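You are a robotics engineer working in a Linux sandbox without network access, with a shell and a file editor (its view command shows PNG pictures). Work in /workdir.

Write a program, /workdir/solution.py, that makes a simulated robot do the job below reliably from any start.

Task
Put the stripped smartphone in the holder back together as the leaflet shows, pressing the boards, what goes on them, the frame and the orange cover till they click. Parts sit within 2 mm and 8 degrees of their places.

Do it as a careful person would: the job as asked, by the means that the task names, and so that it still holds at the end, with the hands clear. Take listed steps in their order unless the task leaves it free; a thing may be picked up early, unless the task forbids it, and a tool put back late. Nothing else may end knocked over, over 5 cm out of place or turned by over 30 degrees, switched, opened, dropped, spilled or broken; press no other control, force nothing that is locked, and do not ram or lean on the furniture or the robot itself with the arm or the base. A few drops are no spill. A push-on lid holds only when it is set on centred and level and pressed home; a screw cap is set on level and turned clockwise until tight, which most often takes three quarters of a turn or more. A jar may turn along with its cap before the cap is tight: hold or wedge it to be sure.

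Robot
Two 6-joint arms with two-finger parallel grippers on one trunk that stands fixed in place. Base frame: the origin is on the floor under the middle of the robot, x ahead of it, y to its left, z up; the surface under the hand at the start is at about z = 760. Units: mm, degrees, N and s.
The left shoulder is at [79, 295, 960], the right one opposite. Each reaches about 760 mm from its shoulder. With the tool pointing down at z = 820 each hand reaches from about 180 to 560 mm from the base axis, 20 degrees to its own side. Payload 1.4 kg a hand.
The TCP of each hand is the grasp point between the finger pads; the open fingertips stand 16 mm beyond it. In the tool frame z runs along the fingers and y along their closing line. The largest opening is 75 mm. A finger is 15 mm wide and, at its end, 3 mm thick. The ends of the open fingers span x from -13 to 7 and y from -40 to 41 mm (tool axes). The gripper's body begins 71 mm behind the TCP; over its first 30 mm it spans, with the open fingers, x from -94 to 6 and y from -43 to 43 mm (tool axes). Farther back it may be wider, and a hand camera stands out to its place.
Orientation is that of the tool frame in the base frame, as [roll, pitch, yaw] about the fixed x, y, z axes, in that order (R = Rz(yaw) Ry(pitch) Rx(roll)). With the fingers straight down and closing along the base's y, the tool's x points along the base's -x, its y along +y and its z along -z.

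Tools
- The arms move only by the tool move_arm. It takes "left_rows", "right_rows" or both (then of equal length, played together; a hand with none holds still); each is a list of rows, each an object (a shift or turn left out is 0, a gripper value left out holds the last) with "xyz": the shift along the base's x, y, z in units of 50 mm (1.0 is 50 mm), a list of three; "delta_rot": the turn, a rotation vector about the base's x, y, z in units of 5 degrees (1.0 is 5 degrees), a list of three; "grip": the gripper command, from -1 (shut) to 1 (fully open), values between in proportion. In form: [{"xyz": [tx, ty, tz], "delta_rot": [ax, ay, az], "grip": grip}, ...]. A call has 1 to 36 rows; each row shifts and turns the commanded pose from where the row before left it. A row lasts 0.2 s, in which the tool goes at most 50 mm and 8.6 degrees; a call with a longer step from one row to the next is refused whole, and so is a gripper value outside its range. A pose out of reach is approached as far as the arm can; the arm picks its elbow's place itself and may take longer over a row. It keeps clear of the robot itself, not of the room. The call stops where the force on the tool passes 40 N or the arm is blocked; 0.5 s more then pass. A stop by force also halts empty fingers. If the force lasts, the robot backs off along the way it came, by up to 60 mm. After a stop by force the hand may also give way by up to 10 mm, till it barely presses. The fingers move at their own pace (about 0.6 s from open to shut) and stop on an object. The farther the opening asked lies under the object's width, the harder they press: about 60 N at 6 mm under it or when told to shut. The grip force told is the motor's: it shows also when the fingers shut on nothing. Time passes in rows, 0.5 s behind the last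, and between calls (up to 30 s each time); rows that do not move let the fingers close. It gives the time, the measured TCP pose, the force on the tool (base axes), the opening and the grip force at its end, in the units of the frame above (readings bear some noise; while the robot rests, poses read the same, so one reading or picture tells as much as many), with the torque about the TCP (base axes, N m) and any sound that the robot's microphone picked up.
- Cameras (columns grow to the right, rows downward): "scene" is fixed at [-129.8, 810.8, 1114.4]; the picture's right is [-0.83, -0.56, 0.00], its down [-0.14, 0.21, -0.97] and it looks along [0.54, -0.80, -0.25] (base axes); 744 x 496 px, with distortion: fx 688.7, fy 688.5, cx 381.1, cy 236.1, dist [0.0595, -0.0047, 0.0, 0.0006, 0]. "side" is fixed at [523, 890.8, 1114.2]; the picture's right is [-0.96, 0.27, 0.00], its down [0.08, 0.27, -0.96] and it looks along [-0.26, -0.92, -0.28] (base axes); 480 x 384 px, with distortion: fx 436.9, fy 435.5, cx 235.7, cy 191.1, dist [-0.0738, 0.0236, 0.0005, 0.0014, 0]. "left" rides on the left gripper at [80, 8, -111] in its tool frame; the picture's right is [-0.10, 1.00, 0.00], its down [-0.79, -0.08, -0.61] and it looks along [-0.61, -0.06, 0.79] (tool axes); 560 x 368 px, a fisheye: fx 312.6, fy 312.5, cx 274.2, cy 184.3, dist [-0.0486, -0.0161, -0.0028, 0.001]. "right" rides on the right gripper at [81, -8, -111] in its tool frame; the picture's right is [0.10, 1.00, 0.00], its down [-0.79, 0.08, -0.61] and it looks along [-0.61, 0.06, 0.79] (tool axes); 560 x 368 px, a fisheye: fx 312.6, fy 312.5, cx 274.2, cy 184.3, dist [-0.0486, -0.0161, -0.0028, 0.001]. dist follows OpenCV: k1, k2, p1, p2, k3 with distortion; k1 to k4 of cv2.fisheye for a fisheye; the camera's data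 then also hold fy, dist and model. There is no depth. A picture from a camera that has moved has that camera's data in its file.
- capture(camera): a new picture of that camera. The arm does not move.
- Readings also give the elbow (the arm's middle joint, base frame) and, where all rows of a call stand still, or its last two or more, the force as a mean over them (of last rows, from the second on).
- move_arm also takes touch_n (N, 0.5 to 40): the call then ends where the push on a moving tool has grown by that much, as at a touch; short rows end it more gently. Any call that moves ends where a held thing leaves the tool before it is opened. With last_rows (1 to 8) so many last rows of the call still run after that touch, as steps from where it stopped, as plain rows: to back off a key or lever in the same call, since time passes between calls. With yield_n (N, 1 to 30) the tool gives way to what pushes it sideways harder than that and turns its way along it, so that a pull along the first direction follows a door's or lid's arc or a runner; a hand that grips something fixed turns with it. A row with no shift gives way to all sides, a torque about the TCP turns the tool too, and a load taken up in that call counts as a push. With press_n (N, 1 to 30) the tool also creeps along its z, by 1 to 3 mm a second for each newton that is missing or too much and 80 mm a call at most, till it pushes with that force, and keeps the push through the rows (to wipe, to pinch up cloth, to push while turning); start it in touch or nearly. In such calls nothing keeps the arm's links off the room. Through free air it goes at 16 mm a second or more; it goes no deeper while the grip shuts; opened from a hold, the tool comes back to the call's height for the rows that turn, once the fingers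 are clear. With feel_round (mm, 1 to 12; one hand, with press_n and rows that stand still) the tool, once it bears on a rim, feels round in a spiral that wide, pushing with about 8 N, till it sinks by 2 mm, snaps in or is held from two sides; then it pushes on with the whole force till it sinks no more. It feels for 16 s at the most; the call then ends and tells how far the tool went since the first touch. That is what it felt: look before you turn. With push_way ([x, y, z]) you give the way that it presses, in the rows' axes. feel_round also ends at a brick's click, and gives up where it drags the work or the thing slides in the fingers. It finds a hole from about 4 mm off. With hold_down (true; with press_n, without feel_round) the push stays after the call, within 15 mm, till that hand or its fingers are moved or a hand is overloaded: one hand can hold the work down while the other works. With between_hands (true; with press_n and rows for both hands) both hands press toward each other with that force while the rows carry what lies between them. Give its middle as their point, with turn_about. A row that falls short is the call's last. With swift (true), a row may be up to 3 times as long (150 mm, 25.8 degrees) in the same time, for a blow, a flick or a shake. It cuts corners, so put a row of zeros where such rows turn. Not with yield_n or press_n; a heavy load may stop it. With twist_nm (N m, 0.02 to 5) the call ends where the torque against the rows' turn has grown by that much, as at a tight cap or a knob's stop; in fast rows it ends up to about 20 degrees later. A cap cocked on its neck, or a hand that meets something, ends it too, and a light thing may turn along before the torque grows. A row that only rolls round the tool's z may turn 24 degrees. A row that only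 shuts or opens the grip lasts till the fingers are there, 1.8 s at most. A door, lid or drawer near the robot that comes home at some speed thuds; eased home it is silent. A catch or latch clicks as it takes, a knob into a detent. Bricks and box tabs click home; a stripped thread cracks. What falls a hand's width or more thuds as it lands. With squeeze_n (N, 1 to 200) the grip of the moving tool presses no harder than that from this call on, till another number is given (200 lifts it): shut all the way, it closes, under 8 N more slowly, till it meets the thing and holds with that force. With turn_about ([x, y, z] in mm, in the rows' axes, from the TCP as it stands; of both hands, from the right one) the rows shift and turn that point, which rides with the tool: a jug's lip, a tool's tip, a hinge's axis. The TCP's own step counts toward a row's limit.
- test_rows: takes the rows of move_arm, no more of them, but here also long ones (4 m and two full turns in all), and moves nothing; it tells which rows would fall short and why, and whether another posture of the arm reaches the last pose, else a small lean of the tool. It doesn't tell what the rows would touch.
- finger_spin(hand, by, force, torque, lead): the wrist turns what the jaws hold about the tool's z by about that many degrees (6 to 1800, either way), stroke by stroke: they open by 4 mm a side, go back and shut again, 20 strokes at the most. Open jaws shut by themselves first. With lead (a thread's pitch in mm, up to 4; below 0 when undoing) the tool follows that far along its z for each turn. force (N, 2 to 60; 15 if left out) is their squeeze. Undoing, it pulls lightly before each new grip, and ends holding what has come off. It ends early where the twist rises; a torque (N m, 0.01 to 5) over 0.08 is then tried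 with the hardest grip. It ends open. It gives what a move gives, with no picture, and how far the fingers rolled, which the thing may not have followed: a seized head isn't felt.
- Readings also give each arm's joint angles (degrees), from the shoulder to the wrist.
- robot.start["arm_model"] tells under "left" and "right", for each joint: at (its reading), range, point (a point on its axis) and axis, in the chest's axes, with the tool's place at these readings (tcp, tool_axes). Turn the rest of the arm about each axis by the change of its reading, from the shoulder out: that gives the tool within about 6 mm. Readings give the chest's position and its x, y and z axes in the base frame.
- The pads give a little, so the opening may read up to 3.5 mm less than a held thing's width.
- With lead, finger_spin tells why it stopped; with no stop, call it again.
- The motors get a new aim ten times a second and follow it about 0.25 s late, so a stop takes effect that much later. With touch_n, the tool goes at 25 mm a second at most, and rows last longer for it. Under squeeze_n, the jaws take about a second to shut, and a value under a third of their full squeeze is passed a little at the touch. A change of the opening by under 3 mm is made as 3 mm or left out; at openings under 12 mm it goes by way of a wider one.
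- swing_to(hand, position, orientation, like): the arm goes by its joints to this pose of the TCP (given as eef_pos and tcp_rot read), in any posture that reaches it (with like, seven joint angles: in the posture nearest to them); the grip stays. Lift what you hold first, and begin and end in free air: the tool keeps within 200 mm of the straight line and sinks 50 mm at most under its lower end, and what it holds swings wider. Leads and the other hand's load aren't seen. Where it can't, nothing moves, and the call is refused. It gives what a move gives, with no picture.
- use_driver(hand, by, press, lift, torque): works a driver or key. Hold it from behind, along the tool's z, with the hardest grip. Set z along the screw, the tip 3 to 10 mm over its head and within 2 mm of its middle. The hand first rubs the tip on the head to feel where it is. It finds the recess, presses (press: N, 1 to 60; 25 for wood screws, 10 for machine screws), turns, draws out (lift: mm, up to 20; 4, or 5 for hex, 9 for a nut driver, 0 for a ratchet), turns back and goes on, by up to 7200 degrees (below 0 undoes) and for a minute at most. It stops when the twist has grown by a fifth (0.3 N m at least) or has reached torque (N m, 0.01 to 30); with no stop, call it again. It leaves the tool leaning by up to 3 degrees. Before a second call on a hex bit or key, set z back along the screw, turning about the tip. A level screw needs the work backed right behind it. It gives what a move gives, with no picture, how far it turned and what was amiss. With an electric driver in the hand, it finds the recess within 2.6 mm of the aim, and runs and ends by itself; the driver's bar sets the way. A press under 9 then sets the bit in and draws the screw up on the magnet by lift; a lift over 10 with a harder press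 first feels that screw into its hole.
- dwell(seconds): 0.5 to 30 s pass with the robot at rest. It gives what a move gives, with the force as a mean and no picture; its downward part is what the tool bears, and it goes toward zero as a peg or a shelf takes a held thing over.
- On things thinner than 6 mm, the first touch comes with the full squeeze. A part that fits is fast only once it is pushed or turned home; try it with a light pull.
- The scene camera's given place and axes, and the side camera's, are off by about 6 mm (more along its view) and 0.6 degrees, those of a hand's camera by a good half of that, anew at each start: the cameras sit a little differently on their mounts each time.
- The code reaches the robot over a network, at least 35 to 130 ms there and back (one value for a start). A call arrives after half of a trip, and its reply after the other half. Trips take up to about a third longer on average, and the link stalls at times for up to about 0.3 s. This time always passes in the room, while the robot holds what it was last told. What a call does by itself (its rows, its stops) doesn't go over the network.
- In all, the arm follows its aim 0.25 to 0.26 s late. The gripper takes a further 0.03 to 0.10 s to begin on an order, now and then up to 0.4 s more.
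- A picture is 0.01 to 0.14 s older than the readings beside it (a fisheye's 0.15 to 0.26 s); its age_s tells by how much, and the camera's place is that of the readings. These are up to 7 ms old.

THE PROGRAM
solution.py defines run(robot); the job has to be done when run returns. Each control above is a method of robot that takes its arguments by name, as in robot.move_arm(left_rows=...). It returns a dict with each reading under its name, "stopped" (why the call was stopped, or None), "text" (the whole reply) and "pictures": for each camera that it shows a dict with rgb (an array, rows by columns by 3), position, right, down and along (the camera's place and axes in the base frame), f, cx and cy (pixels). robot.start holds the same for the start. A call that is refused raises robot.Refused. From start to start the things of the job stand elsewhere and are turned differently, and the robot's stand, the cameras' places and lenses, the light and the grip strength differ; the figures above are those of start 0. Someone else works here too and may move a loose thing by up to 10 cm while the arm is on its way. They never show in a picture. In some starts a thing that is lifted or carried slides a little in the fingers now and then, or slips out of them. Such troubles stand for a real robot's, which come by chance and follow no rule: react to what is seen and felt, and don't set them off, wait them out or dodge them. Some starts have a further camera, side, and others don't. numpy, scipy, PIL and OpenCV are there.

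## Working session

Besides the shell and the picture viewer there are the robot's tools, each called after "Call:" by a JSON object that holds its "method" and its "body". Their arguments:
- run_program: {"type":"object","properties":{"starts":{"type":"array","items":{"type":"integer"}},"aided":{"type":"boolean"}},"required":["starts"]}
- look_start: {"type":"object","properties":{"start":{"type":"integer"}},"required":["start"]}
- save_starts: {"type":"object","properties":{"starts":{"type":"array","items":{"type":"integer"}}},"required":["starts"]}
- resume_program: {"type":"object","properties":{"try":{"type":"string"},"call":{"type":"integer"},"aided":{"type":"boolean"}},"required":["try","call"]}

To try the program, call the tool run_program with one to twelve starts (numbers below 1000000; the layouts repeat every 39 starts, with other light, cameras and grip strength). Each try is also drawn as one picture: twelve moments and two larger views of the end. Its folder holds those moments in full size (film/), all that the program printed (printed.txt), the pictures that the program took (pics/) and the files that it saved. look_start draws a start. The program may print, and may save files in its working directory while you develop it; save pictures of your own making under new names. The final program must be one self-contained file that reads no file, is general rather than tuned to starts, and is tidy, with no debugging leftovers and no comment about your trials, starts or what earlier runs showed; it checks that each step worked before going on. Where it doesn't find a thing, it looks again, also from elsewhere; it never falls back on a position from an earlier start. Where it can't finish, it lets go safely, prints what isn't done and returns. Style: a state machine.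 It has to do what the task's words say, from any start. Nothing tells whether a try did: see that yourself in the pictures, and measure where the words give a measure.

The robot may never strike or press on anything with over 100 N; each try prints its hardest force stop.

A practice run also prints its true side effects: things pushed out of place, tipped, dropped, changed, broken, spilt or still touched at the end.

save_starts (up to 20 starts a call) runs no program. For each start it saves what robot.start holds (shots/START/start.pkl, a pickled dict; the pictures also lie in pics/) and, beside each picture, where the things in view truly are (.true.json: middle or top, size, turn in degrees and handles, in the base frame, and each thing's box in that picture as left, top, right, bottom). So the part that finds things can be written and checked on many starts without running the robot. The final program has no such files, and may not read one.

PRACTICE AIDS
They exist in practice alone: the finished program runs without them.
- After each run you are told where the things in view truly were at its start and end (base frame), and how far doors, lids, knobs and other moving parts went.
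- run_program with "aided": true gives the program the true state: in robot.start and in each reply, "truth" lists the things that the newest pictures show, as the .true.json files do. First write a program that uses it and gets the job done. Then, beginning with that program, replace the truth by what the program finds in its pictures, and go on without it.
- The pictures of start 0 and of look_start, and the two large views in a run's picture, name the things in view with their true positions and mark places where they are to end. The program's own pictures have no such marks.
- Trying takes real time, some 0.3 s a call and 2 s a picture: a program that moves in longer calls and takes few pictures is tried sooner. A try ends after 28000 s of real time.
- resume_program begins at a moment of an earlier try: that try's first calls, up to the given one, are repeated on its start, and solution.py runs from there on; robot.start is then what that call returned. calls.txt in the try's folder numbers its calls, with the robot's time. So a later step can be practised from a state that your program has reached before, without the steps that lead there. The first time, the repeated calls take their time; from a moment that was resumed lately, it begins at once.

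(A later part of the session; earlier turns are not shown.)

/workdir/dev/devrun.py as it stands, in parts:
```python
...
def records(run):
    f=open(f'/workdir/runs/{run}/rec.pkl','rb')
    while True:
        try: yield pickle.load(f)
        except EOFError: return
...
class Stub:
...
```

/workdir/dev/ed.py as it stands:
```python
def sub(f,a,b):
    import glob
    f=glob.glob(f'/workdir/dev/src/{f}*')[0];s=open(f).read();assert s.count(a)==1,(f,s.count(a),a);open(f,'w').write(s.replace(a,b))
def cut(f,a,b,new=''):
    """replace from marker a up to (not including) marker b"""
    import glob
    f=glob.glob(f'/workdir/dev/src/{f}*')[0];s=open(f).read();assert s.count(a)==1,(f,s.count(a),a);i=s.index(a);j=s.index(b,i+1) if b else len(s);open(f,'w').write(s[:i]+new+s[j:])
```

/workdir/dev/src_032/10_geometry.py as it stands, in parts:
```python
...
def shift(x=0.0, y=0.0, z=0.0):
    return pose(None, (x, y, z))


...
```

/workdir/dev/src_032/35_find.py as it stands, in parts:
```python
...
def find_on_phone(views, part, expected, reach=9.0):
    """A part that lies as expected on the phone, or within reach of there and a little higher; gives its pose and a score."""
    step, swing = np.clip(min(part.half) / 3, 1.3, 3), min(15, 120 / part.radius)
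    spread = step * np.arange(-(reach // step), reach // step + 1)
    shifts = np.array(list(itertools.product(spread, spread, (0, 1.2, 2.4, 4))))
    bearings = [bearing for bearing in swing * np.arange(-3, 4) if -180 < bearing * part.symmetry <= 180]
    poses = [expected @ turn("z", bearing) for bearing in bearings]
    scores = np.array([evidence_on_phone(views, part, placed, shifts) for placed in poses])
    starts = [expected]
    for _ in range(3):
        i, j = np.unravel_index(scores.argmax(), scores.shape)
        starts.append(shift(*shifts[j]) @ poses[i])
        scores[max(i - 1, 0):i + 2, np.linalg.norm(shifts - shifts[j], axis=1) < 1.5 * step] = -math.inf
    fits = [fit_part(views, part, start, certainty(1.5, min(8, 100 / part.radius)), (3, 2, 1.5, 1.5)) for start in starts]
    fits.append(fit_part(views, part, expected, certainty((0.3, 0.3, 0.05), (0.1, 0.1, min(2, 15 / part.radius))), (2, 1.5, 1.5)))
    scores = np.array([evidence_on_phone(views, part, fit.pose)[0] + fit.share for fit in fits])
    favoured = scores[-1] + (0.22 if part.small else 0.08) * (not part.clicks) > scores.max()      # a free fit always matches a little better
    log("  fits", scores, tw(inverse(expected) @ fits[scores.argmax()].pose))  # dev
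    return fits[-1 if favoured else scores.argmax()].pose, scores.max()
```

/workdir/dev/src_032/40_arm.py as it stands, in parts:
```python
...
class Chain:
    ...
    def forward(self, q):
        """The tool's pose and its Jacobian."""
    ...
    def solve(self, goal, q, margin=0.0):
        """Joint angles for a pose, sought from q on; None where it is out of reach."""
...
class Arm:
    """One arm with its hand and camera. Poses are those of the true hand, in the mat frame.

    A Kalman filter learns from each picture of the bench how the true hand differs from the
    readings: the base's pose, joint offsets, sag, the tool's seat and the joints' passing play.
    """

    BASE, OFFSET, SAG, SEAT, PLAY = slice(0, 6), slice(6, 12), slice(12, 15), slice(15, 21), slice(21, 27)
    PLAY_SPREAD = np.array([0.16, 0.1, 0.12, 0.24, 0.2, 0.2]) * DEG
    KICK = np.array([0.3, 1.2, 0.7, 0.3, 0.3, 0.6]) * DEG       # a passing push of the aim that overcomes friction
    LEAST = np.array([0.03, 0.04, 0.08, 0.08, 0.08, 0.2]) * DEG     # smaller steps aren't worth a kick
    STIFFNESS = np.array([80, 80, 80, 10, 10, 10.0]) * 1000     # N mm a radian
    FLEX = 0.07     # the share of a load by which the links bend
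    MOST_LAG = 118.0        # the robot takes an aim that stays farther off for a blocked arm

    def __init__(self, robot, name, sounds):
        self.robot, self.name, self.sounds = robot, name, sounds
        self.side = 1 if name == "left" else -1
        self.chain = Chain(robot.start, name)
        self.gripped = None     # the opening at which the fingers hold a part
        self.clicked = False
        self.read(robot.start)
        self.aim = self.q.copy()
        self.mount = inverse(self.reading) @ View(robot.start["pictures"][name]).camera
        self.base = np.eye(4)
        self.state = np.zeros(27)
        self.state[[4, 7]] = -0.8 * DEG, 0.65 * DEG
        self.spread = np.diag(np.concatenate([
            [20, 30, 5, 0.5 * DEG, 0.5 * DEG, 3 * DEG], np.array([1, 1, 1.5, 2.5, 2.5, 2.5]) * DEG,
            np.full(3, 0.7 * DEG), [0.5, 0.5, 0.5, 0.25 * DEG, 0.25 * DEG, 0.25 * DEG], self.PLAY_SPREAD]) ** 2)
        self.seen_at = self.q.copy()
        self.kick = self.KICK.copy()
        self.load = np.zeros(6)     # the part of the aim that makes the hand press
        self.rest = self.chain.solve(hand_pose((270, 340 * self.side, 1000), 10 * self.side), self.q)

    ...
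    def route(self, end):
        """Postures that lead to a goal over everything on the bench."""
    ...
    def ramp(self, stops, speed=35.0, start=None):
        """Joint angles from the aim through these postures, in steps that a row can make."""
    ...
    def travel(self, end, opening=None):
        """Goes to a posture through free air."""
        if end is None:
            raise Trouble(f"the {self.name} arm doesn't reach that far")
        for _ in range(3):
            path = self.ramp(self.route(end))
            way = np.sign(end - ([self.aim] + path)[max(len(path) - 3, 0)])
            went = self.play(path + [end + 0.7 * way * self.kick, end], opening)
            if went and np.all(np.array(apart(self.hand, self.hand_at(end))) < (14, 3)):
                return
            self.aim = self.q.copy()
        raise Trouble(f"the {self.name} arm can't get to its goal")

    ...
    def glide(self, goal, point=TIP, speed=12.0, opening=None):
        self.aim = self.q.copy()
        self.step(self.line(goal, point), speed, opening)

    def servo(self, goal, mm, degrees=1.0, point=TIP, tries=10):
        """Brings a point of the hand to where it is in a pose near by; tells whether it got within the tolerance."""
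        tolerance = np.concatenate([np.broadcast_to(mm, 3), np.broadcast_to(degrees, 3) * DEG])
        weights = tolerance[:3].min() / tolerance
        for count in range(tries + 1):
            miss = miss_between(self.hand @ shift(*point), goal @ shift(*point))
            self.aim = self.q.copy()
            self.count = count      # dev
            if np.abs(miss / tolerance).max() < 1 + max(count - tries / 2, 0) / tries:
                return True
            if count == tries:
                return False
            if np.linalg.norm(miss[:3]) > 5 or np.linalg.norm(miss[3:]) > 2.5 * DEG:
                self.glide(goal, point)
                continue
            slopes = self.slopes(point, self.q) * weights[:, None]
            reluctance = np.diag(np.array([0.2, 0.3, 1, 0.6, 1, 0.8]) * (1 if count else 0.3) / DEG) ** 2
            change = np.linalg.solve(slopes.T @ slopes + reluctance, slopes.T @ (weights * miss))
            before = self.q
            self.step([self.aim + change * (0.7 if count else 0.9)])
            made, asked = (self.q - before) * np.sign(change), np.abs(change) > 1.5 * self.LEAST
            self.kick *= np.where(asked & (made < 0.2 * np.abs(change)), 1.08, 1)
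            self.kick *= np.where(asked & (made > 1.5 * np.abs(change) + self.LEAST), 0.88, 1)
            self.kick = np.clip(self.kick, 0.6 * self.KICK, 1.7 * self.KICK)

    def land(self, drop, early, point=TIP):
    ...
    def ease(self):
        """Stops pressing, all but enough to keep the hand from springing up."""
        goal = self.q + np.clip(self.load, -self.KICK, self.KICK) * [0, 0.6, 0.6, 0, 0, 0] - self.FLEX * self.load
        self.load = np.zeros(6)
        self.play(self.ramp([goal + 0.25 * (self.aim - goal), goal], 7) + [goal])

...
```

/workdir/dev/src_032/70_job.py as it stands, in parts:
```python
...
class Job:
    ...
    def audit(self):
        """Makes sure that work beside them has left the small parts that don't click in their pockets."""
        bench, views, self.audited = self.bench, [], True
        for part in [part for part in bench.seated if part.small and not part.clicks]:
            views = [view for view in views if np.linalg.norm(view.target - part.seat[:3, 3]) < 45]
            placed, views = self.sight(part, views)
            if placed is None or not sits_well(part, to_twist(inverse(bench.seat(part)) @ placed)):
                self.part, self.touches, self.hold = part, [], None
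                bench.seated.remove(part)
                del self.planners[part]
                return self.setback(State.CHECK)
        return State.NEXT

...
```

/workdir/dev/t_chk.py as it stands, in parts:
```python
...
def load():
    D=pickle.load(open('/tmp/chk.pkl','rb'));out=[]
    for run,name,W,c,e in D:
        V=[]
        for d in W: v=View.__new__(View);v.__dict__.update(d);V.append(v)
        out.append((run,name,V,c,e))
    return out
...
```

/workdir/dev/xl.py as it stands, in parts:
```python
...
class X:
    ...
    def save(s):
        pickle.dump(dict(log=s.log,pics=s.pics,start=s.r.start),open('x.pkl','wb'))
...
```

```bash
cd /workdir/dev; cat src/25_parts.py
```

```text
# ---------------------------------------------------------------- the parts
# A part's frame has its origin under its middle and, once it is seated, the mat frame's axes.

class Paint(enum.Enum):
    """Red, green and blue in the light from above, with the mat as the standard; then how much it shines."""
    RED = (1.17, 0.5, 0.45, 0)
    AMBER = (1.3, 0.85, 0.5, 0.3)
    ORANGE = (1.43, 0.72, 0.38, 0)
    YELLOW = (1.33, 1.13, 0.53, 0)
    GREEN = (0.53, 0.77, 0.57, 0.9)
    BLUE = (0.55, 0.68, 1.0, 0.3)
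    NAVY = (0.6, 0.66, 0.76, 0.9)
    BLACK = (0.39, 0.39, 0.42, 0.4)
    GLASS = (0.47, 0.45, 0.44, 1)
    GREY = (0.62, 0.64, 0.67, 0)
    MESH = (0.77, 0.74, 0.68, 0.25)
    WHITE = (1.52, 1.5, 1.42, 0)
    STEEL = (1.02, 1.0, 0.95, 0.5)
    SILVER = (1.55, 1.52, 1.45, 0.9)
    GOLD = (1.4, 1.17, 0.6, 1)

    @property
    def rgb(self):
        return np.array(self.value[:3])


@dataclass
class Shape:
    """A block, a disc or a flat patch on a part; one without paint is a hole."""
    size: tuple
    z: tuple
    paint: Paint
    at: tuple = (0.0, 0.0)
    corner: float = 0.0
    solid: bool = True

    def covers(self, points, margin=0.0):
        beyond = np.abs(points[:, :2] - self.at) - np.array(self.size) / 2 + self.corner
        return np.linalg.norm(np.maximum(beyond, 0), axis=1) + np.minimum(beyond.max(1), 0) < self.corner + margin

    def rim(self, gap):
        """Points round its outline, and their outward normals."""
        flat, points, normals = np.array(self.size) / 2 - self.corner, [], []
        trim = 0 if self.corner else 0.9
        for normal in np.array([[1, 0], [0, 1], [-1, 0], [0, -1]]):
            across = normal[::-1] * [-1, 1]
            out, half = abs(flat @ normal), abs(flat @ across)
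            if half > trim:
                for along in np.linspace(trim - half, half - trim, max(2, int(2 * half / gap))):
                    points.append((out + self.corner) * normal + along * across)
                    normals.append(normal)
            count = math.ceil(self.corner * math.pi / 2 / gap)
            for angle in (np.arange(count) + 0.5) * math.pi / 2 / max(count, 1):
                normals.append(normal * math.cos(angle) + across * math.sin(angle))
                points.append(out * normal + half * across + self.corner * normals[-1])
        return np.array(points) + self.at, np.column_stack([normals, np.zeros(len(normals))])

    def faces(self):
        """Its faces' outlines and normals, the top last."""
        corners = np.array([(1, 1), (-1, 1), (-1, -1), (1, -1), (1, 1)]) * (np.array(self.size) / 2 - self.corner) + self.at
        ring = []
        for quarter, (a, b) in enumerate(zip(corners, corners[1:])):
            angles = (quarter + np.linspace(0, 1, 4 if self.corner else 1)[::-1]) * math.pi / 2
            arc = (a + self.corner * np.column_stack([np.cos(angles), np.sin(angles)]))[::-1]
            count = math.ceil(np.linalg.norm(b - a) / 20)
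            ring += [*arc[:-1], *(arc[-1] + (b - a) * i / count for i in range(count))]
        low, high = (np.column_stack([ring, np.full(len(ring), z)]) for z in self.z)
        for i in range(len(ring)) if self.solid else ():
            yield np.array([low[i - 1], low[i], high[i], high[i - 1]]), unit(np.cross(low[i] - low[i - 1], UP))
        if self.solid:
            yield low, -UP
        yield high, UP


def patch(size, z, paint, at=(0.0, 0.0), corner=0.0):
    return Shape(size, (z, z), paint, at, corner, False)


def spot(width, z, paint, at=(0.0, 0.0)):
    return patch((width, width), z, paint, at, width / 2)


def socket(size, at, board):
    """The low wall round a seat on a board."""
    return [Shape((size[0] + 2.5, size[1] + 2.5), (2, 3.1), Paint.STEEL, at), patch(size, 2.85, board, at)]


@dataclass
class Grip:
    """Two opposite faces: their normal's axis, their middle, how far apart and how long and high they are."""
    axis: int
    middle: tuple
    width: float
    length: float
    z: tuple
    floor: float        # the fingers stay this far over the part's underside at its seat
    cost: float = 0.0
    squeeze: float = 45.0


class Guide(enum.Enum):
    """What leads a part into its seat; the value is the way to draw its low corner, outwards or inwards."""
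    POCKET = 1
    NOTHING = 0
    LID = -1


class Part:
    """A part with its seat (on the phone or on a board), the height of the rim round that, and where to press it."""

    def __init__(self, name, shapes, seat, symmetry, rim, grips=None, floor=0.0, on=None, guide=Guide.POCKET,
                 clicks=True, press=(0, 0, 0), on_stand=False, thin=False, slack=2.6):
        self.name, self.shapes, self.symmetry, self.on, self.clicks = name, shapes, symmetry, on, clicks
        self.seat, self.rim, self.guide, self.on_stand = shift(*seat), rim, guide, on_stand
        self.press_at, self.press_opening = np.array(press[:2], float), press[2]
        solids = [shape for shape in shapes if shape.solid]
        self.half = np.max([np.abs(s.at) + np.array(s.size) / 2 for s in solids], axis=0)
        self.height = max(s.z[1] for s in solids)
        self.radius = np.linalg.norm(self.half)
        self.small, self.long, self.shell = self.radius < 12, max(self.half) > 30, self.radius > 60
        self.shortfall = guide.value * np.minimum(slack, 0.52 * self.half)      # of its low corner, as it is set down
        self.thin = thin        # it doesn't stand out of the fingers far enough to be pressed home in them
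        self.middle = np.array([0, 0, self.height / 2])
        self.corners = np.array(list(itertools.product(*zip(-self.half, self.half), (0, self.height))))
        self.skirt = np.array([[*point, min(self.height, 3)] for point in Shape(2 * self.half, (0, 0), None).rim(1.5)[0]])
        self.stand = np.array([[*-np.maximum(self.half - 2.5, 3), -STAND_Z], [*np.maximum(self.half - 2.5, 3), -0.5]])
        self.stand_corners = np.array(list(itertools.product(*self.stand.T)))
        self.blocks = np.array([[[*(s.at + k * np.array(s.size) / 2), z] for k, z in zip((-1, 1), s.z)] for s in solids])
        self.grips = grips or [Grip(axis, (0, 0), 2 * self.half[axis], 2 * self.half[1 - axis], (0, self.height), floor)
                               for axis in (0, 1) if 2 * self.half[axis] < FULL_OPENING - 10]
        self.edges = np.vstack([rows for shape in shapes for rows in self.edges_of(shape)])
        outlines, normals, self.paints = zip(*((*face, shape.paint) for shape in shapes for face in shape.faces()))
        self.points, self.normals = np.vstack(outlines), np.array(normals)
        self.starts = np.cumsum([0, *map(len, outlines)])       # where each face's outline begins among the points
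        self.looks = np.array([paint.value if paint else (0, 0, 0, 0) for paint in self.paints])

    def edges_of(self, shape):
        points, outward = shape.rim(1.2 if self.radius < 20 else 2.0)
        below = [s.paint for s in self.shapes[:self.shapes.index(shape)] if s.covers(np.array([shape.at]))[0]]
        step = unit(shape.paint.rgb - below[-1].rgb) if below and shape.paint and below[-1] else ANY
        each = np.ones((len(points), 1))
        along = np.cross(UP, outward)
        body, facing = shape.solid and shape.z[0] == 0, outward - 0.25 * UP
        yield np.hstack([points, each * shape.z[1], along, -outward, each * step, each * UP, facing if body else each * UP])
        if body:
            yield np.hstack([points, each * shape.z[0], along, each * UP, each * ANY, facing, facing])
            yield np.hstack([points, each * shape.z[0], along, -outward, each * ANY, each * -UP, each * -UP])

    def edges_from(self, eye):
        """The edges that the part itself doesn't hide from a place in its frame."""
        points = self.edges[:, None, :3]
        way = unit(eye - points) + 1e-9
        inset = np.array([0.5, 0.5, 0.3])
        a, b = (self.blocks[:, 0] + inset - points) / way, (self.blocks[:, 1] - inset - points) / way
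        hidden = np.maximum(np.minimum(a, b).max(2), 0.6) < np.maximum(a, b).min(2)
        return self.edges[~hidden.any(1)]

    def turns(self):
        """The turns about its z that leave it as it is."""
        return [turn("z", 360 * i / self.symmetry) for i in range(self.symmetry)]

    def facings(self, odd):
        """The rotations that lay it upright each way round or, for a small part and if odd ones are wanted, on any face."""
        if not self.small:
            return [turn("z", angle) for angle in range(0, 360 // self.symmetry, 90 if np.ptp(self.half) < 5 else 180)]
        return [np.eye(4)] + ([turn("x", 90), turn("x", 180)] + [turn("y", 90)] * (self.symmetry < 4)) * odd


def make_parts():
    """The parts in the leaflet's order."""
    p = Paint
    loose = dict(rim=2.1, floor=3.0, clicks=False)
    logic = Part("logic board", [
        Shape((50, 34.5), (0, 2), p.NAVY), *socket((13.1, 15.2), (13.15, -7.85), p.NAVY),
        *socket((15.2, 14.2), (-11.5, -6.7), p.NAVY), *socket((10.2, 10.2), (12.0, 10.7), p.NAVY),
        *socket((12.2, 12.2), (-12.5, 10.2), p.NAVY),
        *[Shape((3.5, 12.05), (2, 6.55), p.STEEL, (x, 0.1)) for x in (-23.27, 23.27)]],
        (0, 30.7, FLOOR_Z), 1, 2.1, on_stand=True,
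        grips=[Grip(0, (0, 0.1), 50, 12, (2, 6.5), 3.0)] + [Grip(1, (x, 0.1), 12, 3.5, (2, 6.5), 3.4, 3) for x in (-23.3, 23.3)])
    charging = Part("charging board", [
        Shape((28.1, 21.3), (0, 2), p.GREEN), *socket((12.2, 18.3), (-7.02, -0.36), p.GREEN),
        Shape((8.9, 6.85), (2, 5.55), p.SILVER, (6.15, -7.9))],
        (-5.6, -53.5, FLOOR_Z), 1, 2.1, on_stand=True, press=(-1, 2, 0),
        grips=[Grip(0, (6.15, -7.9), 9, 7, (2, 5.5), 3.3), Grip(1, (6.15, -7.9), 7, 9, (2, 5.5), 2.7)])
    return [
        Part("headphone module", [Shape((7.9, 12.9), (0, 5.7), p.WHITE),
                                  *[patch((5.85, 1.55), 5.9, p.GOLD, (0, y)) for y in (-3.63, 0, 3.63)]],
             (17, 57.8, FLOOR_Z), 2, **loose),
        Part("selfie camera", [Shape((9.1, 9.1), (0, 5.0), p.AMBER), spot(5.85, 5.25, p.GLASS)],
             (-17, 59.5, FLOOR_Z), 4, **loose),
        Part("earpiece", [Shape((13.95, 6.95), (0, 4.95), p.BLACK), patch((11.4, 4.9), 5.15, p.RED)],
             (0, 61, FLOOR_Z), 2, **loose),
        Part("vibration motor", [Shape((9.85, 9.85), (0, 5.1), p.SILVER, corner=4.925), spot(6.6, 5.25, p.BLUE)],
             (17.5, -55.5, FLOOR_Z), 12, **loose),
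        charging, logic,
        Part("sim reader", [Shape((13.1, 15.1), (0, 3.7), p.WHITE), patch((7.9, 8.9), 3.9, p.RED),
                            patch((4.7, 5.3), 3.95, p.GOLD)],
             (13.15, -7.85, 2), 2, 1.6, floor=2.1, on=logic, on_stand=True, thin=True),
        Part("shield can", [Shape((15.0, 14.05), (0, 3.7), p.GOLD)],
             (-11.6, -8.2, 2), 2, 1.6, floor=2.1, on=logic, on_stand=True, thin=True),
        Part("wide camera", [Shape((10, 10), (0, 5.85), p.BLACK), spot(5.8, 6.5, p.BLUE), spot(2.8, 6.5, p.GLASS)],
             (12.0, 10.7, 2), 4, 1.6, floor=2.8, on=logic),
        Part("main camera", [Shape((11.9, 11.9), (0, 6.75), p.SILVER), spot(9.65, 7.15, p.GLASS)],
             (-12.5, 10.2, 2), 4, 1.6, floor=3.4, on=logic),
        Part("loudspeaker", [Shape((11.9, 18), (0, 5.2), p.GREY), patch((8.5, 13.3), 5.6, p.MESH)],
             (-6.7, -0.6, 2), 2, 1.6, floor=2.8, on=charging),
        Part("battery", [Shape((48, 52), (0, 5.85), p.WHITE), patch((48, 4.4), 5.9, p.YELLOW, (0, 23.8))],
             (0, -15.1, FLOOR_Z), 1, **loose),
        Part("link strip", [Shape((7.2, 60.2), (4.3, 5.27), p.AMBER),
                            *[Shape((6.3, 5.1), (0, 5.55), p.SILVER, (0, y)) for y in (-33.33, 33.33)]],
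             (1.4, -14.7, FLOOR_Z + 2), 2, 1.6, guide=Guide.NOTHING, press=(0, 0, 64),
             thin=True, grips=[Grip(0, (0, 0), 7, 30, (4.3, 5.3), 1.8, squeeze=20)]),
        Part("connector clip", [Shape((18.6, 9.1), (1.4, 2.35), p.STEEL),
                                *[Shape((5.6, 8.9), (0, 3.6), p.STEEL, (x, 0)) for x in (-12.1, 12.1)],
                                *[spot(1.85, 3.7, p.BLACK, (x, 0)) for x in (-12.0, 12.0)]],
             (1.4, -11.7, 5.7), 2, 0.8, floor=1.0, on=logic, guide=Guide.NOTHING, on_stand=True),
        Part("mid frame", [Shape((55.6, 137), (0, 10.5), p.GREY, corner=7.2), patch((53, 53.9), 10.5, None, (0, -14.95)),
                           patch((36.6, 13.4), 10.7, p.WHITE, (0, 23.66)), spot(10.7, 10.5, None, (-12.5, 40.75)),
                           spot(8.7, 10.5, None, (12.1, 41.25))],
             (0, 0, FLOOR_Z), 1, 4.0, floor=4.0, press=(0, -13, 66), slack=1.5),
        Part("rear cover", [Shape((59.05, 140), (0, 10.3), p.ORANGE, corner=9.3),
                            patch((41.9, 17.9), 10.7, p.BLACK, (0, 40.73), 5.2)],
             (0, 0, FLOOR_Z + 1), 1, 7.0, floor=4.0, guide=Guide.LID, press=(0, 0, 40), slack=1.9)]
```

```bash
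cd /workdir/dev; cat fric.py; cat aid.py; cat lg
```

```text
from pre import *
import glob
D=[]
for ri,d in enumerate(sorted(glob.glob('/workdir/runs/032*'))):
    run=d.split('/')[-1];st=pickle.load(open(f'/workdir/shots/{int(run.split("start")[1])%39}/start.pkl','rb'))
    A={n:Arm(devrun.Stub(st),n,Counter()) for n in('left','right')};prev={};last={}
    for n,(name,kw,r) in enumerate(devrun.records(run)):
        if name!='move_arm' or 'refused' in r: continue
        a='left' if 'left_rows' in kw else 'right';rows=kw[a+'_rows'];arm=A[a]
        q=np.array(r[a+'_joint angles'])[arm.chain.used]*DEG;q0=prev.get(a);prev[a]=q
        tw6=np.array([[*np.array(x['xyz'])*50,*np.array(x['delta_rot'])*5*DEG] for x in rows])
        ok=q0 is not None and len(rows)==3 and not np.abs(tw6[2]).any() and np.abs(tw6[1]).any() and not r['stopped'] and 'grip' not in rows[0]
        if not ok: last[a]=None;continue
        J=arm.chain.forward(q0)[1];dq=np.linalg.solve(J,tw6.T).T/DEG
        k=-dq[1];c=dq[0]+dq[1];got=(q-q0)/DEG
        if last.get(a) is not None:
            kp,cp,gp=last[a]
            for j in range(6):
                if abs(k[j])>.12 and abs(kp[j])>.12 and abs(gp[j])>.15 and gp[j]*kp[j]>0:
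                    D.append((ri,a=='left',j,np.sign(k[j]*kp[j]),abs(k[j]),abs(kp[j]),abs(c[j]),got[j]*np.sign(k[j]),*q0/DEG,np.sign(k[j])))
        last[a]=k,c,got
D=np.array(D,float);np.save('/tmp/fric.npy',D)
for j in range(6):
    R=D[(D[:,2]==j)&(D[:,3]<0)];f=(R[:,4]+R[:,5]-(R[:,7]-R[:,6]))/2;mv=R[:,7]>.1
    print('joint',j,len(R),'moved',mv.mean().round(2),'kick',R[:,4].mean().round(2),'f',np.percentile(f[mv],[10,50,90]))
    if j in(1,2,3):
        x={1:np.sin(R[:,9]*DEG)+np.sin((R[:,9]+R[:,10])*DEG),2:np.sin((R[:,9]+R[:,10])*DEG),3:np.cos((R[:,9]+R[:,10]+R[:,11])*DEG)}[j]
        for lo,hi in zip(*(lambda p:(p[:-1],p[1:]))(np.percentile(x,[0,5,15,30,50,70,90,100]))):
            s=(x>=lo)&(x<=hi);print(f'    x {lo:.2f}..{hi:.2f} n {s.sum()} moved {mv[s].mean():.2f} kick {R[s,4].mean():.2f} f',np.percentile(f[s&mv],[10,50,90]))
    print('    by arm',*[f'{np.median(f[s]):.2f}' for ri in range(12) for l in(0,1) if (s:=mv&(R[:,0]==ri)&(R[:,1]==l)).sum()>4])
"""dev: Job with a chosen subset of parts and true poses in place of the first survey"""
from pre import *
from t_plan import true_pose
import traceback
class Aided(Job):
    only=None;cheat=True;limit=2400;most=6
    @property
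    def due(s):
        if s.robot.t>s.limit: return None
        return next((p for p in s.bench.parts if p not in s.bench.seated and p not in s.skipped and (s.only is None or p.name.split()[0] in s.only)),None)
    skipped=()
    def setback(s,then):
        if s.part and s.setbacks[s.part]>=s.most and not s.arm.gripped and 'board' not in s.part.name:
            P('SKIP',s.part.name);s.skipped+=(s.part,);s.arm.lift(10) if apply(s.arm.hand,TIP)[2]<45 else 0;return State.NEXT
        return Job.setback(s,then)
    def survey(s):
        if s.surveys or not s.cheat: return Job.survey(s)
        s.surveys=1;TR=truth(devrun.startno())
        for p in s.bench.parts:
            q,tilt=true_pose(p,TR)
            if tilt>60: q=resting(p,q@turn('x',90 if tilt<130 else 180),q[:2,3],q[2,3])
            elif tilt>2: q=resting(p,q,q[:2,3],None)
            s.bench.note(p,q)
        s.doubtful={p for p,q in s.bench.poses.items() if q[2,2]<.999};return State.NEXT
def go(robot,cls=None,**kw):
    job=(cls or Aided)(devrun.Rec(robot));job.__dict__.update(kw)
    try: job.run()
    except Exception: P(traceback.format_exc());print('CRASH',traceback.format_exc()[-300:])
    P('END t',job.robot.t,'cpu',time.process_time(),'setbacks',{p and p.name:n for p,n in job.setbacks.items() if n});flush()
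class Odd(Aided):
    cheat=False
    def __init__(s,robot):
        Aided.__init__(s,robot);TR=truth(devrun.startno());s.only=[]
        for p in s.bench.parts:
            t=[t for n,t in TR.items() if n.endswith(p.name)][0]
            if t['tilt']>9 or p.small and (over_mat(t['w'])<7 or t['tilt']>2): s.only.append(p.name.split()[0])
        P('ODD',s.only)
    def insert(s):
        s.skipped+=(s.part,);P('DONE',s.part.name);s.hold=replace(s.hold,laid=None);return State.LAY_DOWN
#!/bin/bash
# lg RUN [from-regex] [lines]
sed -n "/${2:-CALIB}/,\$p" /workdir/runs/$1/log.txt | grep -v "== NEXT" | sed 's/ cpu [0-9]*//; s/  */ /g; s/\[ /[/g' | head -${3:-400}
```

```bash
cd /workdir/dev; cat > fric2.py <<'EOF'
import numpy as np
DEG=np.pi/180
D=np.load('/tmp/fric.npy')
for j in range(6):
    R=D[(D[:,2]==j)&(D[:,3]<0)];f=(R[:,4]+R[:,5]-(R[:,7]-R[:,6]))/2;mv=R[:,7]>.1
    s1=np.sin(R[:,9]*DEG)+np.sin((R[:,9]+R[:,10])*DEG)-1.5; s2=np.sin((R[:,9]+R[:,10])*DEG)-.8
    A=np.column_stack([np.ones(len(R)),s1,s2])[:,:(3 if j in(1,2) else 1)]
    c=np.linalg.lstsq(A[mv],f[mv],rcond=None)[0];res=f-A@c
    print(j,len(R),mv.mean().round(2),'c',c.round(2),'sd',res[mv].std().round(2),'by arm',*[f'{np.median(res[s]):.2f}' for ri in range(12) for l in(0,1) if (s:=mv&(R[:,0]==ri)&(R[:,1]==l)).sum()>4])
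    print('    unmoved: k+kp-2f_model',np.percentile((R[:,4]+R[:,5]-2*A@c)[~mv],[10,50,90]).round(2),'asked',np.median(R[~mv,6]).round(2))
    R=D[(D[:,2]==j)&(D[:,3]>0)];e=R[:,7]-R[:,6]-(R[:,4]-R[:,5]);print('    same dir err',np.percentile(e,[10,50,90]).round(2))
EOF
ls /tmp/fric.npy || python fric.py; python fric2.py
```

```text
/tmp/fric.npy
0 228 0.55 c [0.34] sd 0.09 by arm 0.12 -0.02 0.08 0.01 -0.04 -0.00 0.07 0.11 -0.08 0.05 -0.01 -0.16
    unmoved: k+kp-2f_model [-0.13  0.08  0.28] asked 0.06
    same dir err [-0.13  0.01  0.13]
1 779 0.66 c [ 1.4   0.56 -0.73] sd 0.18 by arm 0.06 0.01 0.04 -0.10 0.00 -0.15 -0.12 -0.07 0.05 -0.13 -0.04 0.10 0.11 -0.00 0.02 -0.10 -0.02 0.00 0.02 0.03
    unmoved: k+kp-2f_model [-0.71 -0.24  0.16] asked 0.13
    same dir err [-0.17  0.05  0.34]
2 231 0.64 c [ 0.53 -0.99  1.18] sd 0.23 by arm -0.02 0.07 0.03 -0.05 -0.02 0.07 -0.09 -0.14 0.01 0.04 -0.03 0.04 -0.01
    unmoved: k+kp-2f_model [-0.35 -0.03  0.51] asked 0.09
    same dir err [-0.35  0.17  0.9 ]
3 412 0.73 c [0.24] sd 0.15 by arm -0.01 -0.07 0.01 -0.07 0.05 -0.04 0.01 -0.02 0.07 0.01 -0.04 0.05 0.07 -0.03 -0.09 0.01 0.01 0.02 -0.02
    unmoved: k+kp-2f_model [-0.09  0.1   0.36] asked 0.17
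    same dir err [-0.31  0.01  0.42]
4 78 0.51 c [0.43] sd 0.12 by arm -0.14 0.10
    unmoved: k+kp-2f_model [-0.3  -0.22  0.06] asked 0.13
    same dir err [-0.16  0.04  0.22]
5 21 0.95 c [0.54] sd 0.08 by arm
    unmoved: k+kp-2f_model [0.07 0.07 0.07] asked 0.22
    same dir err [-0.15 -0.02  0.18]
```

```bash
cd /workdir/dev; cat > fric3.py <<'EOF'
import numpy as np
from scipy.optimize import minimize
from scipy.stats import norm
DEG=np.pi/180
D=np.load('/tmp/fric.npy')
def tobit(R,A):
    base=R[:,6]+R[:,4]+R[:,5];got=R[:,7];mv=got>.1
    def nll(p):
        mu=base-2*A@p[1:];s=np.exp(p[0])
        return -(norm.logpdf(got[mv],mu[mv],s).sum()+norm.logcdf((.1-mu[~mv])/s).sum())
    r=minimize(nll,np.r_[-1,R[:,4].mean(),np.zeros(A.shape[1]-1)]);return r.x[1:].round(2),np.exp(r.x[0]).round(2),round(r.fun,1)
for j in range(6):
    R=D[(D[:,2]==j)&(D[:,3]<0)];q=R[:,8:14]*DEG;o=np.ones(len(R))
    s1,s2,s3=np.sin(q[:,1]),np.sin(q[:,1]+q[:,2]),np.sin(q[:,1]+q[:,2]+q[:,3])
    print(j,'const',tobit(R,o[:,None]))
    if j in(1,2,3):
        print('  q1',np.percentile(q[:,1]/DEG,[2,10,50,90,98]).round(0),'q2',np.percentile(q[:,2]/DEG,[2,10,50,90,98]).round(0))
        for n,c in dict(s1=[s1-.6],s12=[s1+s2-1.5],s1_s2=[s1-.6,s2-.8],s123=[s1-.6,s2-.8,s3],q2=[q[:,2]-1.3],s1_dir=[s1-.6,R[:,14]],s1_arm=[s1-.6,R[:,1]-.5]).items(): print('  ',n,tobit(R,np.column_stack([o,*c])))
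EOF
python fric3.py
```

```text
0 const (array([0.4]), np.float64(0.22), np.float64(46.1))
1 const (array([1.46]), np.float64(0.41), np.float64(414.6))
  q1 [18. 26. 51. 65. 72.] q2 [ 37.  50.  73. 122. 134.]
   s1 (array([1.4 , 0.56]), np.float64(0.36), np.float64(322.6))
   s12 (array([1.47, 0.3 ]), np.float64(0.37), np.float64(326.6))
   s1_s2 (array([ 1.39,  0.62, -0.08]), np.float64(0.36), np.float64(322.4))
   s123 (array([ 1.37,  0.55, -0.01,  0.21]), np.float64(0.35), np.float64(304.3))
   q2 (array([ 1.49, -0.19]), np.float64(0.37), np.float64(340.6))
   s1_dir (array([1.4 , 0.56, 0.02]), np.float64(0.36), np.float64(317.7))
   s1_arm (array([ 1.41,  0.56, -0.03]), np.float64(0.36), np.float64(320.6))
2 const (array([0.56]), np.float64(0.59), np.float64(181.9))
  q1 [22. 35. 57. 69. 72.] q2 [ 38.  48.  61. 100. 128.]
   s1 (array([ 0.7 , -0.75]), np.float64(0.54), np.float64(169.2))
   s12 (array([ 0.61, -0.43]), np.float64(0.54), np.float64(169.3))
   s1_s2 (array([ 0.68, -0.63, -0.16]), np.float64(0.54), np.float64(169.1))
   s123 (array([ 0.66, -0.86,  0.13,  0.23]), np.float64(0.54), np.float64(167.1))
   q2 (array([0.58, 0.27]), np.float64(0.54), np.float64(169.8))
   s1_dir (array([ 0.69, -0.73,  0.05]), np.float64(0.53), np.float64(165.9))
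   s1_arm (array([ 0.7 , -0.73, -0.04]), np.float64(0.54), np.float64(168.7))
3 const (array([0.31]), np.float64(0.36), np.float64(209.3))
  q1 [24. 38. 54. 66. 72.] q2 [ 39.  50.  66.  97. 127.]
   s1 (array([ 0.34, -0.17]), np.float64(0.36), np.float64(206.6))
   s12 (array([ 0.31, -0.09]), np.float64(0.36), np.float64(207.0))
   s1_s2 (array([ 0.35, -0.26,  0.12]), np.float64(0.36), np.float64(206.4))
   s123 (array([ 0.35, -0.26,  0.12, -0.01]), np.float64(0.36), np.float64(206.4))
   q2 (array([0.31, 0.06]), np.float64(0.36), np.float64(206.6))
   s1_dir (array([ 0.34, -0.17, -0.03]), np.float64(0.35), np.float64(202.9))
   s1_arm (array([ 0.34, -0.18, -0.06]), np.float64(0.35), np.float64(201.1))
4 const (array([0.48]), np.float64(0.24), np.float64(15.0))
5 const (array([0.55]), np.float64(0.16), np.float64(-7.0))
```

```bash
cd /workdir/dev; cat > fric4.py <<'EOF'
from pre import *
import glob
D=[]
for ri,d in enumerate(sorted(glob.glob('/workdir/runs/032*'))):
    run=d.split('/')[-1];st=pickle.load(open(f'/workdir/shots/{int(run.split("start")[1])%39}/start.pkl','rb'))
    A={n:Arm(devrun.Stub(st),n,Counter()) for n in('left','right')};prev={};last={}
    for n,(name,kw,r) in enumerate(devrun.records(run)):
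        if name!='move_arm' or 'refused' in r: continue
        a='left' if 'left_rows' in kw else 'right';rows=kw[a+'_rows'];arm=A[a]
        q=np.array(r[a+'_joint angles'])[arm.chain.used]*DEG;q0=prev.get(a);prev[a]=q
        t6=np.array([[*np.array(x['xyz'])*50,*np.array(x['delta_rot'])*5*DEG] for x in rows])
        trav=len(rows)>=4 and np.abs(t6[-1]).any() and np.abs(t6[-1]+t6[-2]).max()<.3 and not r['stopped']
        step=q0 is not None and len(rows)>=3 and not np.abs(t6[-1]).any() and np.abs(t6[-2]).any() and not r['stopped']
        if step and last.get(a) is not None:
            J=arm.chain.forward((q0+q)/2)[1];k=-np.linalg.solve(arm.chain.forward(q)[1],t6[-2])/DEG;c=np.linalg.solve(J,t6.sum(0))/DEG
            e=(q-q0)/DEG-c;te=J[:3]@e*DEG
            if np.linalg.norm(t6.sum(0)[:3])>4: D.append((ri,n,*k,*last[a],*c,*e,*q/DEG,*te,len(rows)))
        last[a]=-np.linalg.solve(arm.chain.forward(q)[1],t6[-1])/DEG if trav else None
D=np.array(D);print(len(D));k,kp,c,e,q=(D[:,2+6*i:8+6*i] for i in range(5));te=D[:,32:35]
print('z err',np.percentile(te[:,2],[1,5,25,50,75,95,99]),'rows',np.percentile(D[:,35],[10,50,90]))
for j in range(6):
    for nm,sg in(('same',1),('rev',-1)):
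        s=(k[:,j]*kp[:,j]*sg>0)&(abs(k[:,j])>.12)&(abs(kp[:,j])>.08)&(abs(c[:,j])>.5)
        if s.sum()<5: continue
        E=e[s,j]*np.sign(k[s,j]);K=abs(k[s,j]);f=1.06+.56*np.sin(q[s,1]*DEG) if j==1 else np.full(s.sum(),(.4,0,.6,.31,.48,.55)[j])
        print(j,nm,s.sum(),'err',np.percentile(E,[5,50,95]).round(2),'k',K.mean().round(2),'f',f.mean().round(2),'fit e=a+b(k-f)',np.polyfit(K-f,E,1)[::-1].round(2),'sd',(E-np.polyval(np.polyfit(K-f,E,1),K-f)).std().round(2))
np.save('/tmp/f4.npy',D)
EOF
python fric4.py
```

```text
528
z err [-8.72 -6.94 -4.92 -3.37 -1.89  1.08  3.67] rows [3. 4. 6.]
0 same 129 err [-0.16  0.05  0.26] k 0.35 f 0.4 fit e=a+b(k-f) [0.06 0.13] sd 0.12
0 rev 77 err [-0.35 -0.16  0.15] k 0.34 f 0.4 fit e=a+b(k-f) [-0.14 -0.21] sd 0.16
1 same 315 err [-0.15  0.36  0.77] k 1.33 f 1.46 fit e=a+b(k-f) [0.38 0.18] sd 0.29
1 rev 166 err [-0.95 -0.32  1.06] k 1.4 f 1.47 fit e=a+b(k-f) [-0.04  1.73] sd 0.57
2 same 249 err [-0.63  0.04  0.57] k 0.61 f 0.6 fit e=a+b(k-f) [0.02 0.06] sd 0.4
2 rev 227 err [-0.83 -0.02  0.93] k 0.63 f 0.6 fit e=a+b(k-f) [-0.01  0.15] sd 0.51
3 same 377 err [-0.7  -0.14  0.5 ] k 0.29 f 0.31 fit e=a+b(k-f) [-0.14 -0.2 ] sd 0.37
3 rev 132 err [-0.74 -0.08  0.49] k 0.28 f 0.31 fit e=a+b(k-f) [-0.08  0.94] sd 0.39
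4 same 196 err [-0.46 -0.01  0.4 ] k 0.34 f 0.48 fit e=a+b(k-f) [0.14 1.05] sd 0.3
4 rev 95 err [-0.72 -0.38  0.01] k 0.33 f 0.48 fit e=a+b(k-f) [-0.28  0.64] sd 0.24
5 same 142 err [-0.26  0.05  0.4 ] k 0.59 f 0.55 fit e=a+b(k-f) [0.06 0.04] sd 0.21
5 rev 131 err [-0.49 -0.17  0.23] k 0.6 f 0.55 fit e=a+b(k-f) [-0.16  0.55] sd 0.22
```

```bash
cd /workdir/dev; cat > fric5.py <<'EOF'
import numpy as np
np.set_printoptions(precision=2,suppress=True,linewidth=150)
D=np.load('/tmp/f4.npy');k,kp,c,e,q=(D[:,2+6*i:8+6*i] for i in range(5));te=D[:,32:35];DEG=np.pi/180
print('lateral',np.percentile(np.linalg.norm(te[:,:2],axis=1),[25,50,75,90,97,99.5]))
f=1.06+.56*np.sin(q[:,1]*DEG)
for j in(1,2,3):
    s=(abs(k[:,j])>.12)&(abs(kp[:,j])>.08)&(abs(c[:,j])>.4)
    A=np.column_stack([k[:,1:4],kp[:,1:4],c[:,1:4],np.sign(k[:,j])*(f if j==1 else 1),np.sign(kp[:,j])*(f if j==1 else 1),np.ones(len(k))])
    w=np.linalg.lstsq(A[s],e[s,j],rcond=None)[0];print(j,s.sum(),'k',w[:3],'kp',w[3:6],'c',w[6:9],'sgn k, sgn kp, 1',w[9:],'sd',e[s,j].std().round(2),(e[s,j]-A[s]@w).std().round(2))
print(np.corrcoef(e[:,1:4].T))
EOF
python fric5.py
```

```text
lateral [1.31 2.08 3.17 4.26 5.62 6.78]
1 495 k [ 0.64 -0.05 -0.18] kp [-0.84 -0.15 -0.2 ] c [0.09 0.06 0.01] sgn k, sgn kp, 1 [-0.62  0.56  0.16] sd 0.37 0.31
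2 482 k [-0.06  0.21  0.25] kp [ 0.05 -0.36  0.33] c [0.12 0.09 0.06] sgn k, sgn kp, 1 [-0.08  0.16  0.03] sd 0.45 0.42
3 513 k [ 0.06  0.07 -0.16] kp [-0.11 -0.14 -0.27] c [-0.04 -0.03 -0.02] sgn k, sgn kp, 1 [-0.1  -0.02 -0.04] sd 0.4 0.37
[[ 1.   -0.45  0.32]
 [-0.45  1.   -0.62]
 [ 0.32 -0.62  1.  ]]
```

```bash
cd /workdir/dev; cat > e5.py <<'EOF'
from ed import *
sub('40','''    KICK = np.array([0.3, 1.2, 0.7, 0.3, 0.3, 0.6]) * DEG       # a passing push of the aim that overcomes friction
''','''    FRICTION = np.array([0.34, 0.97, 0.58, 0.29, 0.4, 0.53]) * DEG      # by how much a joint trails its aim
''')
sub('40','''        self.kick = self.KICK.copy()
''','''        self.stickiness = np.ones(6)
''')
sub('40','''    @property
    def shoulder(self):''','''    @property
    def kick(self):
        """A passing push of the aim that overcomes friction, which grows with the shoulder's load."""
        return (self.FRICTION + [0, 0.52 * DEG * abs(math.sin(self.q[1])), 0, 0, 0, 0]) * self.stickiness

    @property
    def shoulder(self):''')
sub('40','''        for _ in range(3):
            path = self.ramp(self.route(end))''','''        self.stickiness = np.ones(6)
        for _ in range(3):
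            path = self.ramp(self.route(end))''')
sub('40','end + 0.7 * way * self.kick, end]','end + 0.9 * way * self.kick, end]')
sub('40','''                self.glide(goal, point)
                continue''','''                self.glide(shift(z=np.clip(-0.25 * miss[2], 0, 5)) @ goal, point)       # long steps scatter
                continue''')
sub('40','''            self.kick *= np.where(asked & (made < 0.2 * np.abs(change)), 1.08, 1)
            self.kick *= np.where(asked & (made > 1.5 * np.abs(change) + self.LEAST), 0.88, 1)
            self.kick = np.clip(self.kick, 0.6 * self.KICK, 1.7 * self.KICK)
''','''            self.stickiness *= np.where(asked & (made < 0.2 * np.abs(change)), 1.08, 1)
            self.stickiness *= np.where(asked & (made > 1.5 * np.abs(change) + self.LEAST), 0.9, 1)
            self.stickiness = np.clip(self.stickiness, 0.7, 1.4)
''')
sub('40','np.clip(self.load, -self.KICK, self.KICK)','np.clip(self.load, -self.kick, self.kick)')
sub('70','del self.planners[part]','self.planners.pop(part, None)')
EOF
python e5.py; grep -n "KICK" src/*; ./lg 032_start203 "PLAN link" 120 | cut -c1-200
```

```text
== PLAN link strip t 1085.1
== EXAMINE link strip t 1085.1
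 examined link strip 0.46 None [-191.89 -45.16 -0.88 -3.08 -23.88 14.47]
== PLAN link strip t 1097.9
 hold ('left', 0, 90, -2) -1.0 (0, 0) False
== PICK link strip t 1097.9
 spot 0.84 [0.06 0.27 -0.02 0. 0. 0. ]
 near share 0.87 like 0.37 [0.03 0.03 -0. -0.57 -0.55 0.01]
 near share 0.86 like 0.38 [0.05 -0.01 0.01 -0.35 -0.14 -0.08]
 at grasp 2 [1.11 0.04 -0.13 -0.03 -0.23 -0.23] [45.59 51.71 77.32 56.58 95. -33.46]
 held share 0.85 like 0.17 [-0.14 -0.01 0.17 -0.62 -0.08 -0.37]
 shut -1.0 out 2.24 1.8
== INSERT link strip t 1116.8
 q [15.27 66.62 40.9 67.61 73.66 102.19]
 held share 0.83 like 0.14 [0.12 0.15 -0.1 0.26 0.06 -0.08]
 landed 3 [0.26 0.04 2.76] -> [1.38 0.85 2.17] yaw 0.2
 landed 3 [-1.15 -0.48 3.66] -> [1.13 0.79 2.12] yaw 0.3
 opened 9.1 0.1 [0.01 -0.01 -0.01] {'snap': 7, 'pop': 0}
== CHECK link strip t 1147.2
 fits [0.61 0.73 0.65 0.65 0.11] [0.99 0.85 1.15 -0.15 3.48 1.02]
 sight link strip score 0.73 [0.99 0.85 1.15 -0.15 3.48 1.02]
== PLAN link strip t 1153.9
== EXAMINE link strip t 1153.9
 not here [2.56 -13.84 25.42]
== SURVEY link strip t 1161.4
 found rear cover 1.52 0.0 [-5.2 -306. 0. 0. 0. 176.02]
 found mid frame 1.06 0.0 [26.8 302.8 0. 0. 0. 0.67]
 found connector clip 1.08 6.8 [-97.06 -75.54 6.8 0. 0. 3.32]
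 found link strip 0.39 -6.0 [109.76 293.44 -6. 0. 0. 161.34]
== PLAN link strip t 1197.3
== EXAMINE link strip t 1197.3
 examined link strip 0.33 -6.0 [109.06 288.94 -6. 0. 0. -8.68]
== PLAN link strip t 1224.0
== EXAMINE link strip t 1224.0
 not here [108.88 287.99 -3.22]
== SURVEY link strip t 1231.8
 found rear cover 1.51 0.0 [-4. -306. 0. 0. 0. 177.33]
 found mid frame 0.84 0.0 [28. 303.2 0. 0. 0. 0. ]
 found connector clip 1.16 6.8 [-97.34 -74.94 6.8 0. 0. -0.67]
 found link strip 0.42 -6.0 [109.2 293.44 -6. 0. 0. 161.34]
== PLAN link strip t 1272.9
== EXAMINE link strip t 1272.9
 examined link strip 0.35 -6.0 [108.64 288.24 -6. 0. 0. -8.68]
== PLAN link strip t 1299.0
SKIP link strip
 lift short 7.87 10
== PLAN connector clip t 1304.8
 hold ('left', 0, 90, -2) -2.5 (0, 0) False
== PICK connector clip t 1304.8
 spot 1.37 [0.76 -0.29 0. 0. 0. 1.15]
 near share 0.78 like 0.89 [0.02 -0.24 -0. -0. 0. 0.14]
 near share 0.78 like 0.87 [-0.02 0.11 0. -0. -0. -0.07]
 at grasp 2 [0.27 -0.77 -0.5 0.09 0.15 -0.16] [25.67 48.45 83.93 40. 73.53 113.48]
 held share 0.64 like 0.28 [-0.23 0.06 1.89 0.26 -0.38 1.59]
 shut -0.7 out -0.21 1.0
 near share 0.74 like 0.86 [0.4 0.03 0. -0. -0. 0.98]
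 at grasp 0 [0.39 0.19 -0.48 -0.18 0.17 0.79] [25.68 48.48 83.91 40. 73.51 113.45]
 held share 0.76 like 0.24 [-0.14 0.05 0.96 -0.22 0.26 -1.04]
 shut -0.7 out 0.78 1.0
== INSERT connector clip t 1330.4
 q [11.34 63.42 47.01 65.4 73. 98.62]
 held share 0.69 like 0.25 [-0.11 0.18 -0.4 0.6 0.11 -0.2 ]
 landed 0 [-0.69 0.48 1.92] -> [-0.51 0.22 0.74] yaw -0.2
 pressed [-2.7 1.1 18.6] True [-2.93 3.27 -6.53]
 opened 9.2 0.1 [-0.5 -0.29 -0.11] {'snap': 8, 'pop': 1}
== CHECK connector clip t 1349.2
 fits [0.27 0.04 0.05 0.05 0.15] [0.05 0.57 0.43 0.21 3.79 2.18]
 sight connector clip score 0.27 [0.05 0.57 0.43 0.21 3.79 2.18]
== PRESS connector clip t 1355.6
 pressed [-2.4 0.9 20.5] True [-3.34 1.29 -2.07]
== CHECK connector clip t 1373.9
== PLAN mid frame t 1373.9
 hold ('left', 0, -90, -2) -10.0 (0, 0) [-110. 220. 0. -0. -0. 150.01]
== PICK mid frame t 1373.9
 spot 1.26 [-5.2 -0.8 0. 0. 0. -0.97]
== PLAN mid frame t 1380.6
 hold ('left', 0, -90, -1) -8.5 (0, 0) [-110. 220. 0. 0. -0. 150.01]
== PICK mid frame t 1380.6
 spot 1.51 [4.01 -1.98 0.08 -0.02 0.02 1.44]
 near share 0.72 like 0.46 [0.17 -1.26 0.03 -0. 0. 0.01]
 near share 0.69 like 0.48 [0.19 0.18 0. -0. 0. 0.02]
 at grasp 1 [-0.08 -1.29 0.15 0.26 0.03 0.19] [-5.95 74.31 33.58 70.38 103.51 -100.19]
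 held share 0.72 like 0.17 [0.61 -0.3 0.81 -1.26 0.47 0.74]
 shut -0.7 out 5.94 4.0
== LAY_DOWN mid frame t 1396.7
 opened 10.2 0.1 [-1.94 -0.28 -1.11] {'snap': 9, 'pop': 1}
== PLAN mid frame t 1420.7
 hold ('left', 0, 90, -2) -6.1 (0, 0) False
== PICK mid frame t 1420.7
 spot 1.5 [1. -1.73 -0. 0. -0. 1.2 ]
 near share 0.72 like 0.51 [-0.22 -0.04 0.02 -0.01 -0. -0.15]
 near share 0.73 like 0.50 [0.27 -0.03 0.03 -0.02 -0.01 0.18]
 at grasp 2 [0.42 0.75 0.18 -0.29 0.09 0.14] [9.75 32.35 114.33 27.72 101.98 -112.8 ]
 held share 0.86 like 0.31 [0.07 -0.15 0.8 -0.68 -0.27 0.17]
 shut -0.7 out 5.22 4.0
== INSERT mid frame t 1438.1
 q [12.97 63.52 46.38 65.64 73. 99.99]
 held share 0.57 like 0.48 [-0.16 0.04 -0.08 0.12 -0.3 -0.23]
 settled 0.87
 landed 4 [-0.34 0.26 5.51] -> [-1.51 -0.13 -0.3 ] yaw 0.2
 lift short 4.49 6.8
 landed 2 [1.01 -0.32 5.48] -> [-1.84 0.12 0.09] yaw 0.1
 landed 3 [1.79 -0.24 5.48] -> [1.51 -1.58 4.65] yaw -0.1
 dragged 0 [4.26]
 dragged 1 [1.31]
 cornered [-1. 1.] [3.36 -1.24 4.25] yaw -0.3
 held share 0.55 like 0.48 [-0.2 0.75 -0.75 1.08 -0.14 -0.1 ]
 landed 10 [0.37 -0.33 9.58] -> [-1.55 -2.05 0.12] yaw -0.3
 landed 3 [0.98 0.96 4.8 ] -> [0.05 -1.46 1.05] yaw -0.2
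 lift short 3.97 5.45
 landed 10 [1.07 1.6 3.94] -> [-1.23 -1.39 0.61] yaw -0.2
 lift short 4.11 9.0
 held share 0.57 like 0.49 [0.14 0.19 -0.27 0.5 -0.49 -0.15]
 landed 2 [-0.54 -0.2 5.57] -> [-0.31 -1.44 3.81] yaw -0.0
 dragged 0 [1.96]
 dragged 1 [-0.51 0. 1.33 2.81]
 cornered [1. 1.] [1.98 -1.02 -1.61] yaw 0.2
 level [2.2 -0.86 1.38 -1.7 0.44 0.13]
 held share 0.50 like 0.49 [0.14 0.28 -0.38 1.64 0.47 0.45]
 landed 6 [-0.01 0.08 6.09] -> [0.35 -1.66 1.8 ] yaw -0.2
```

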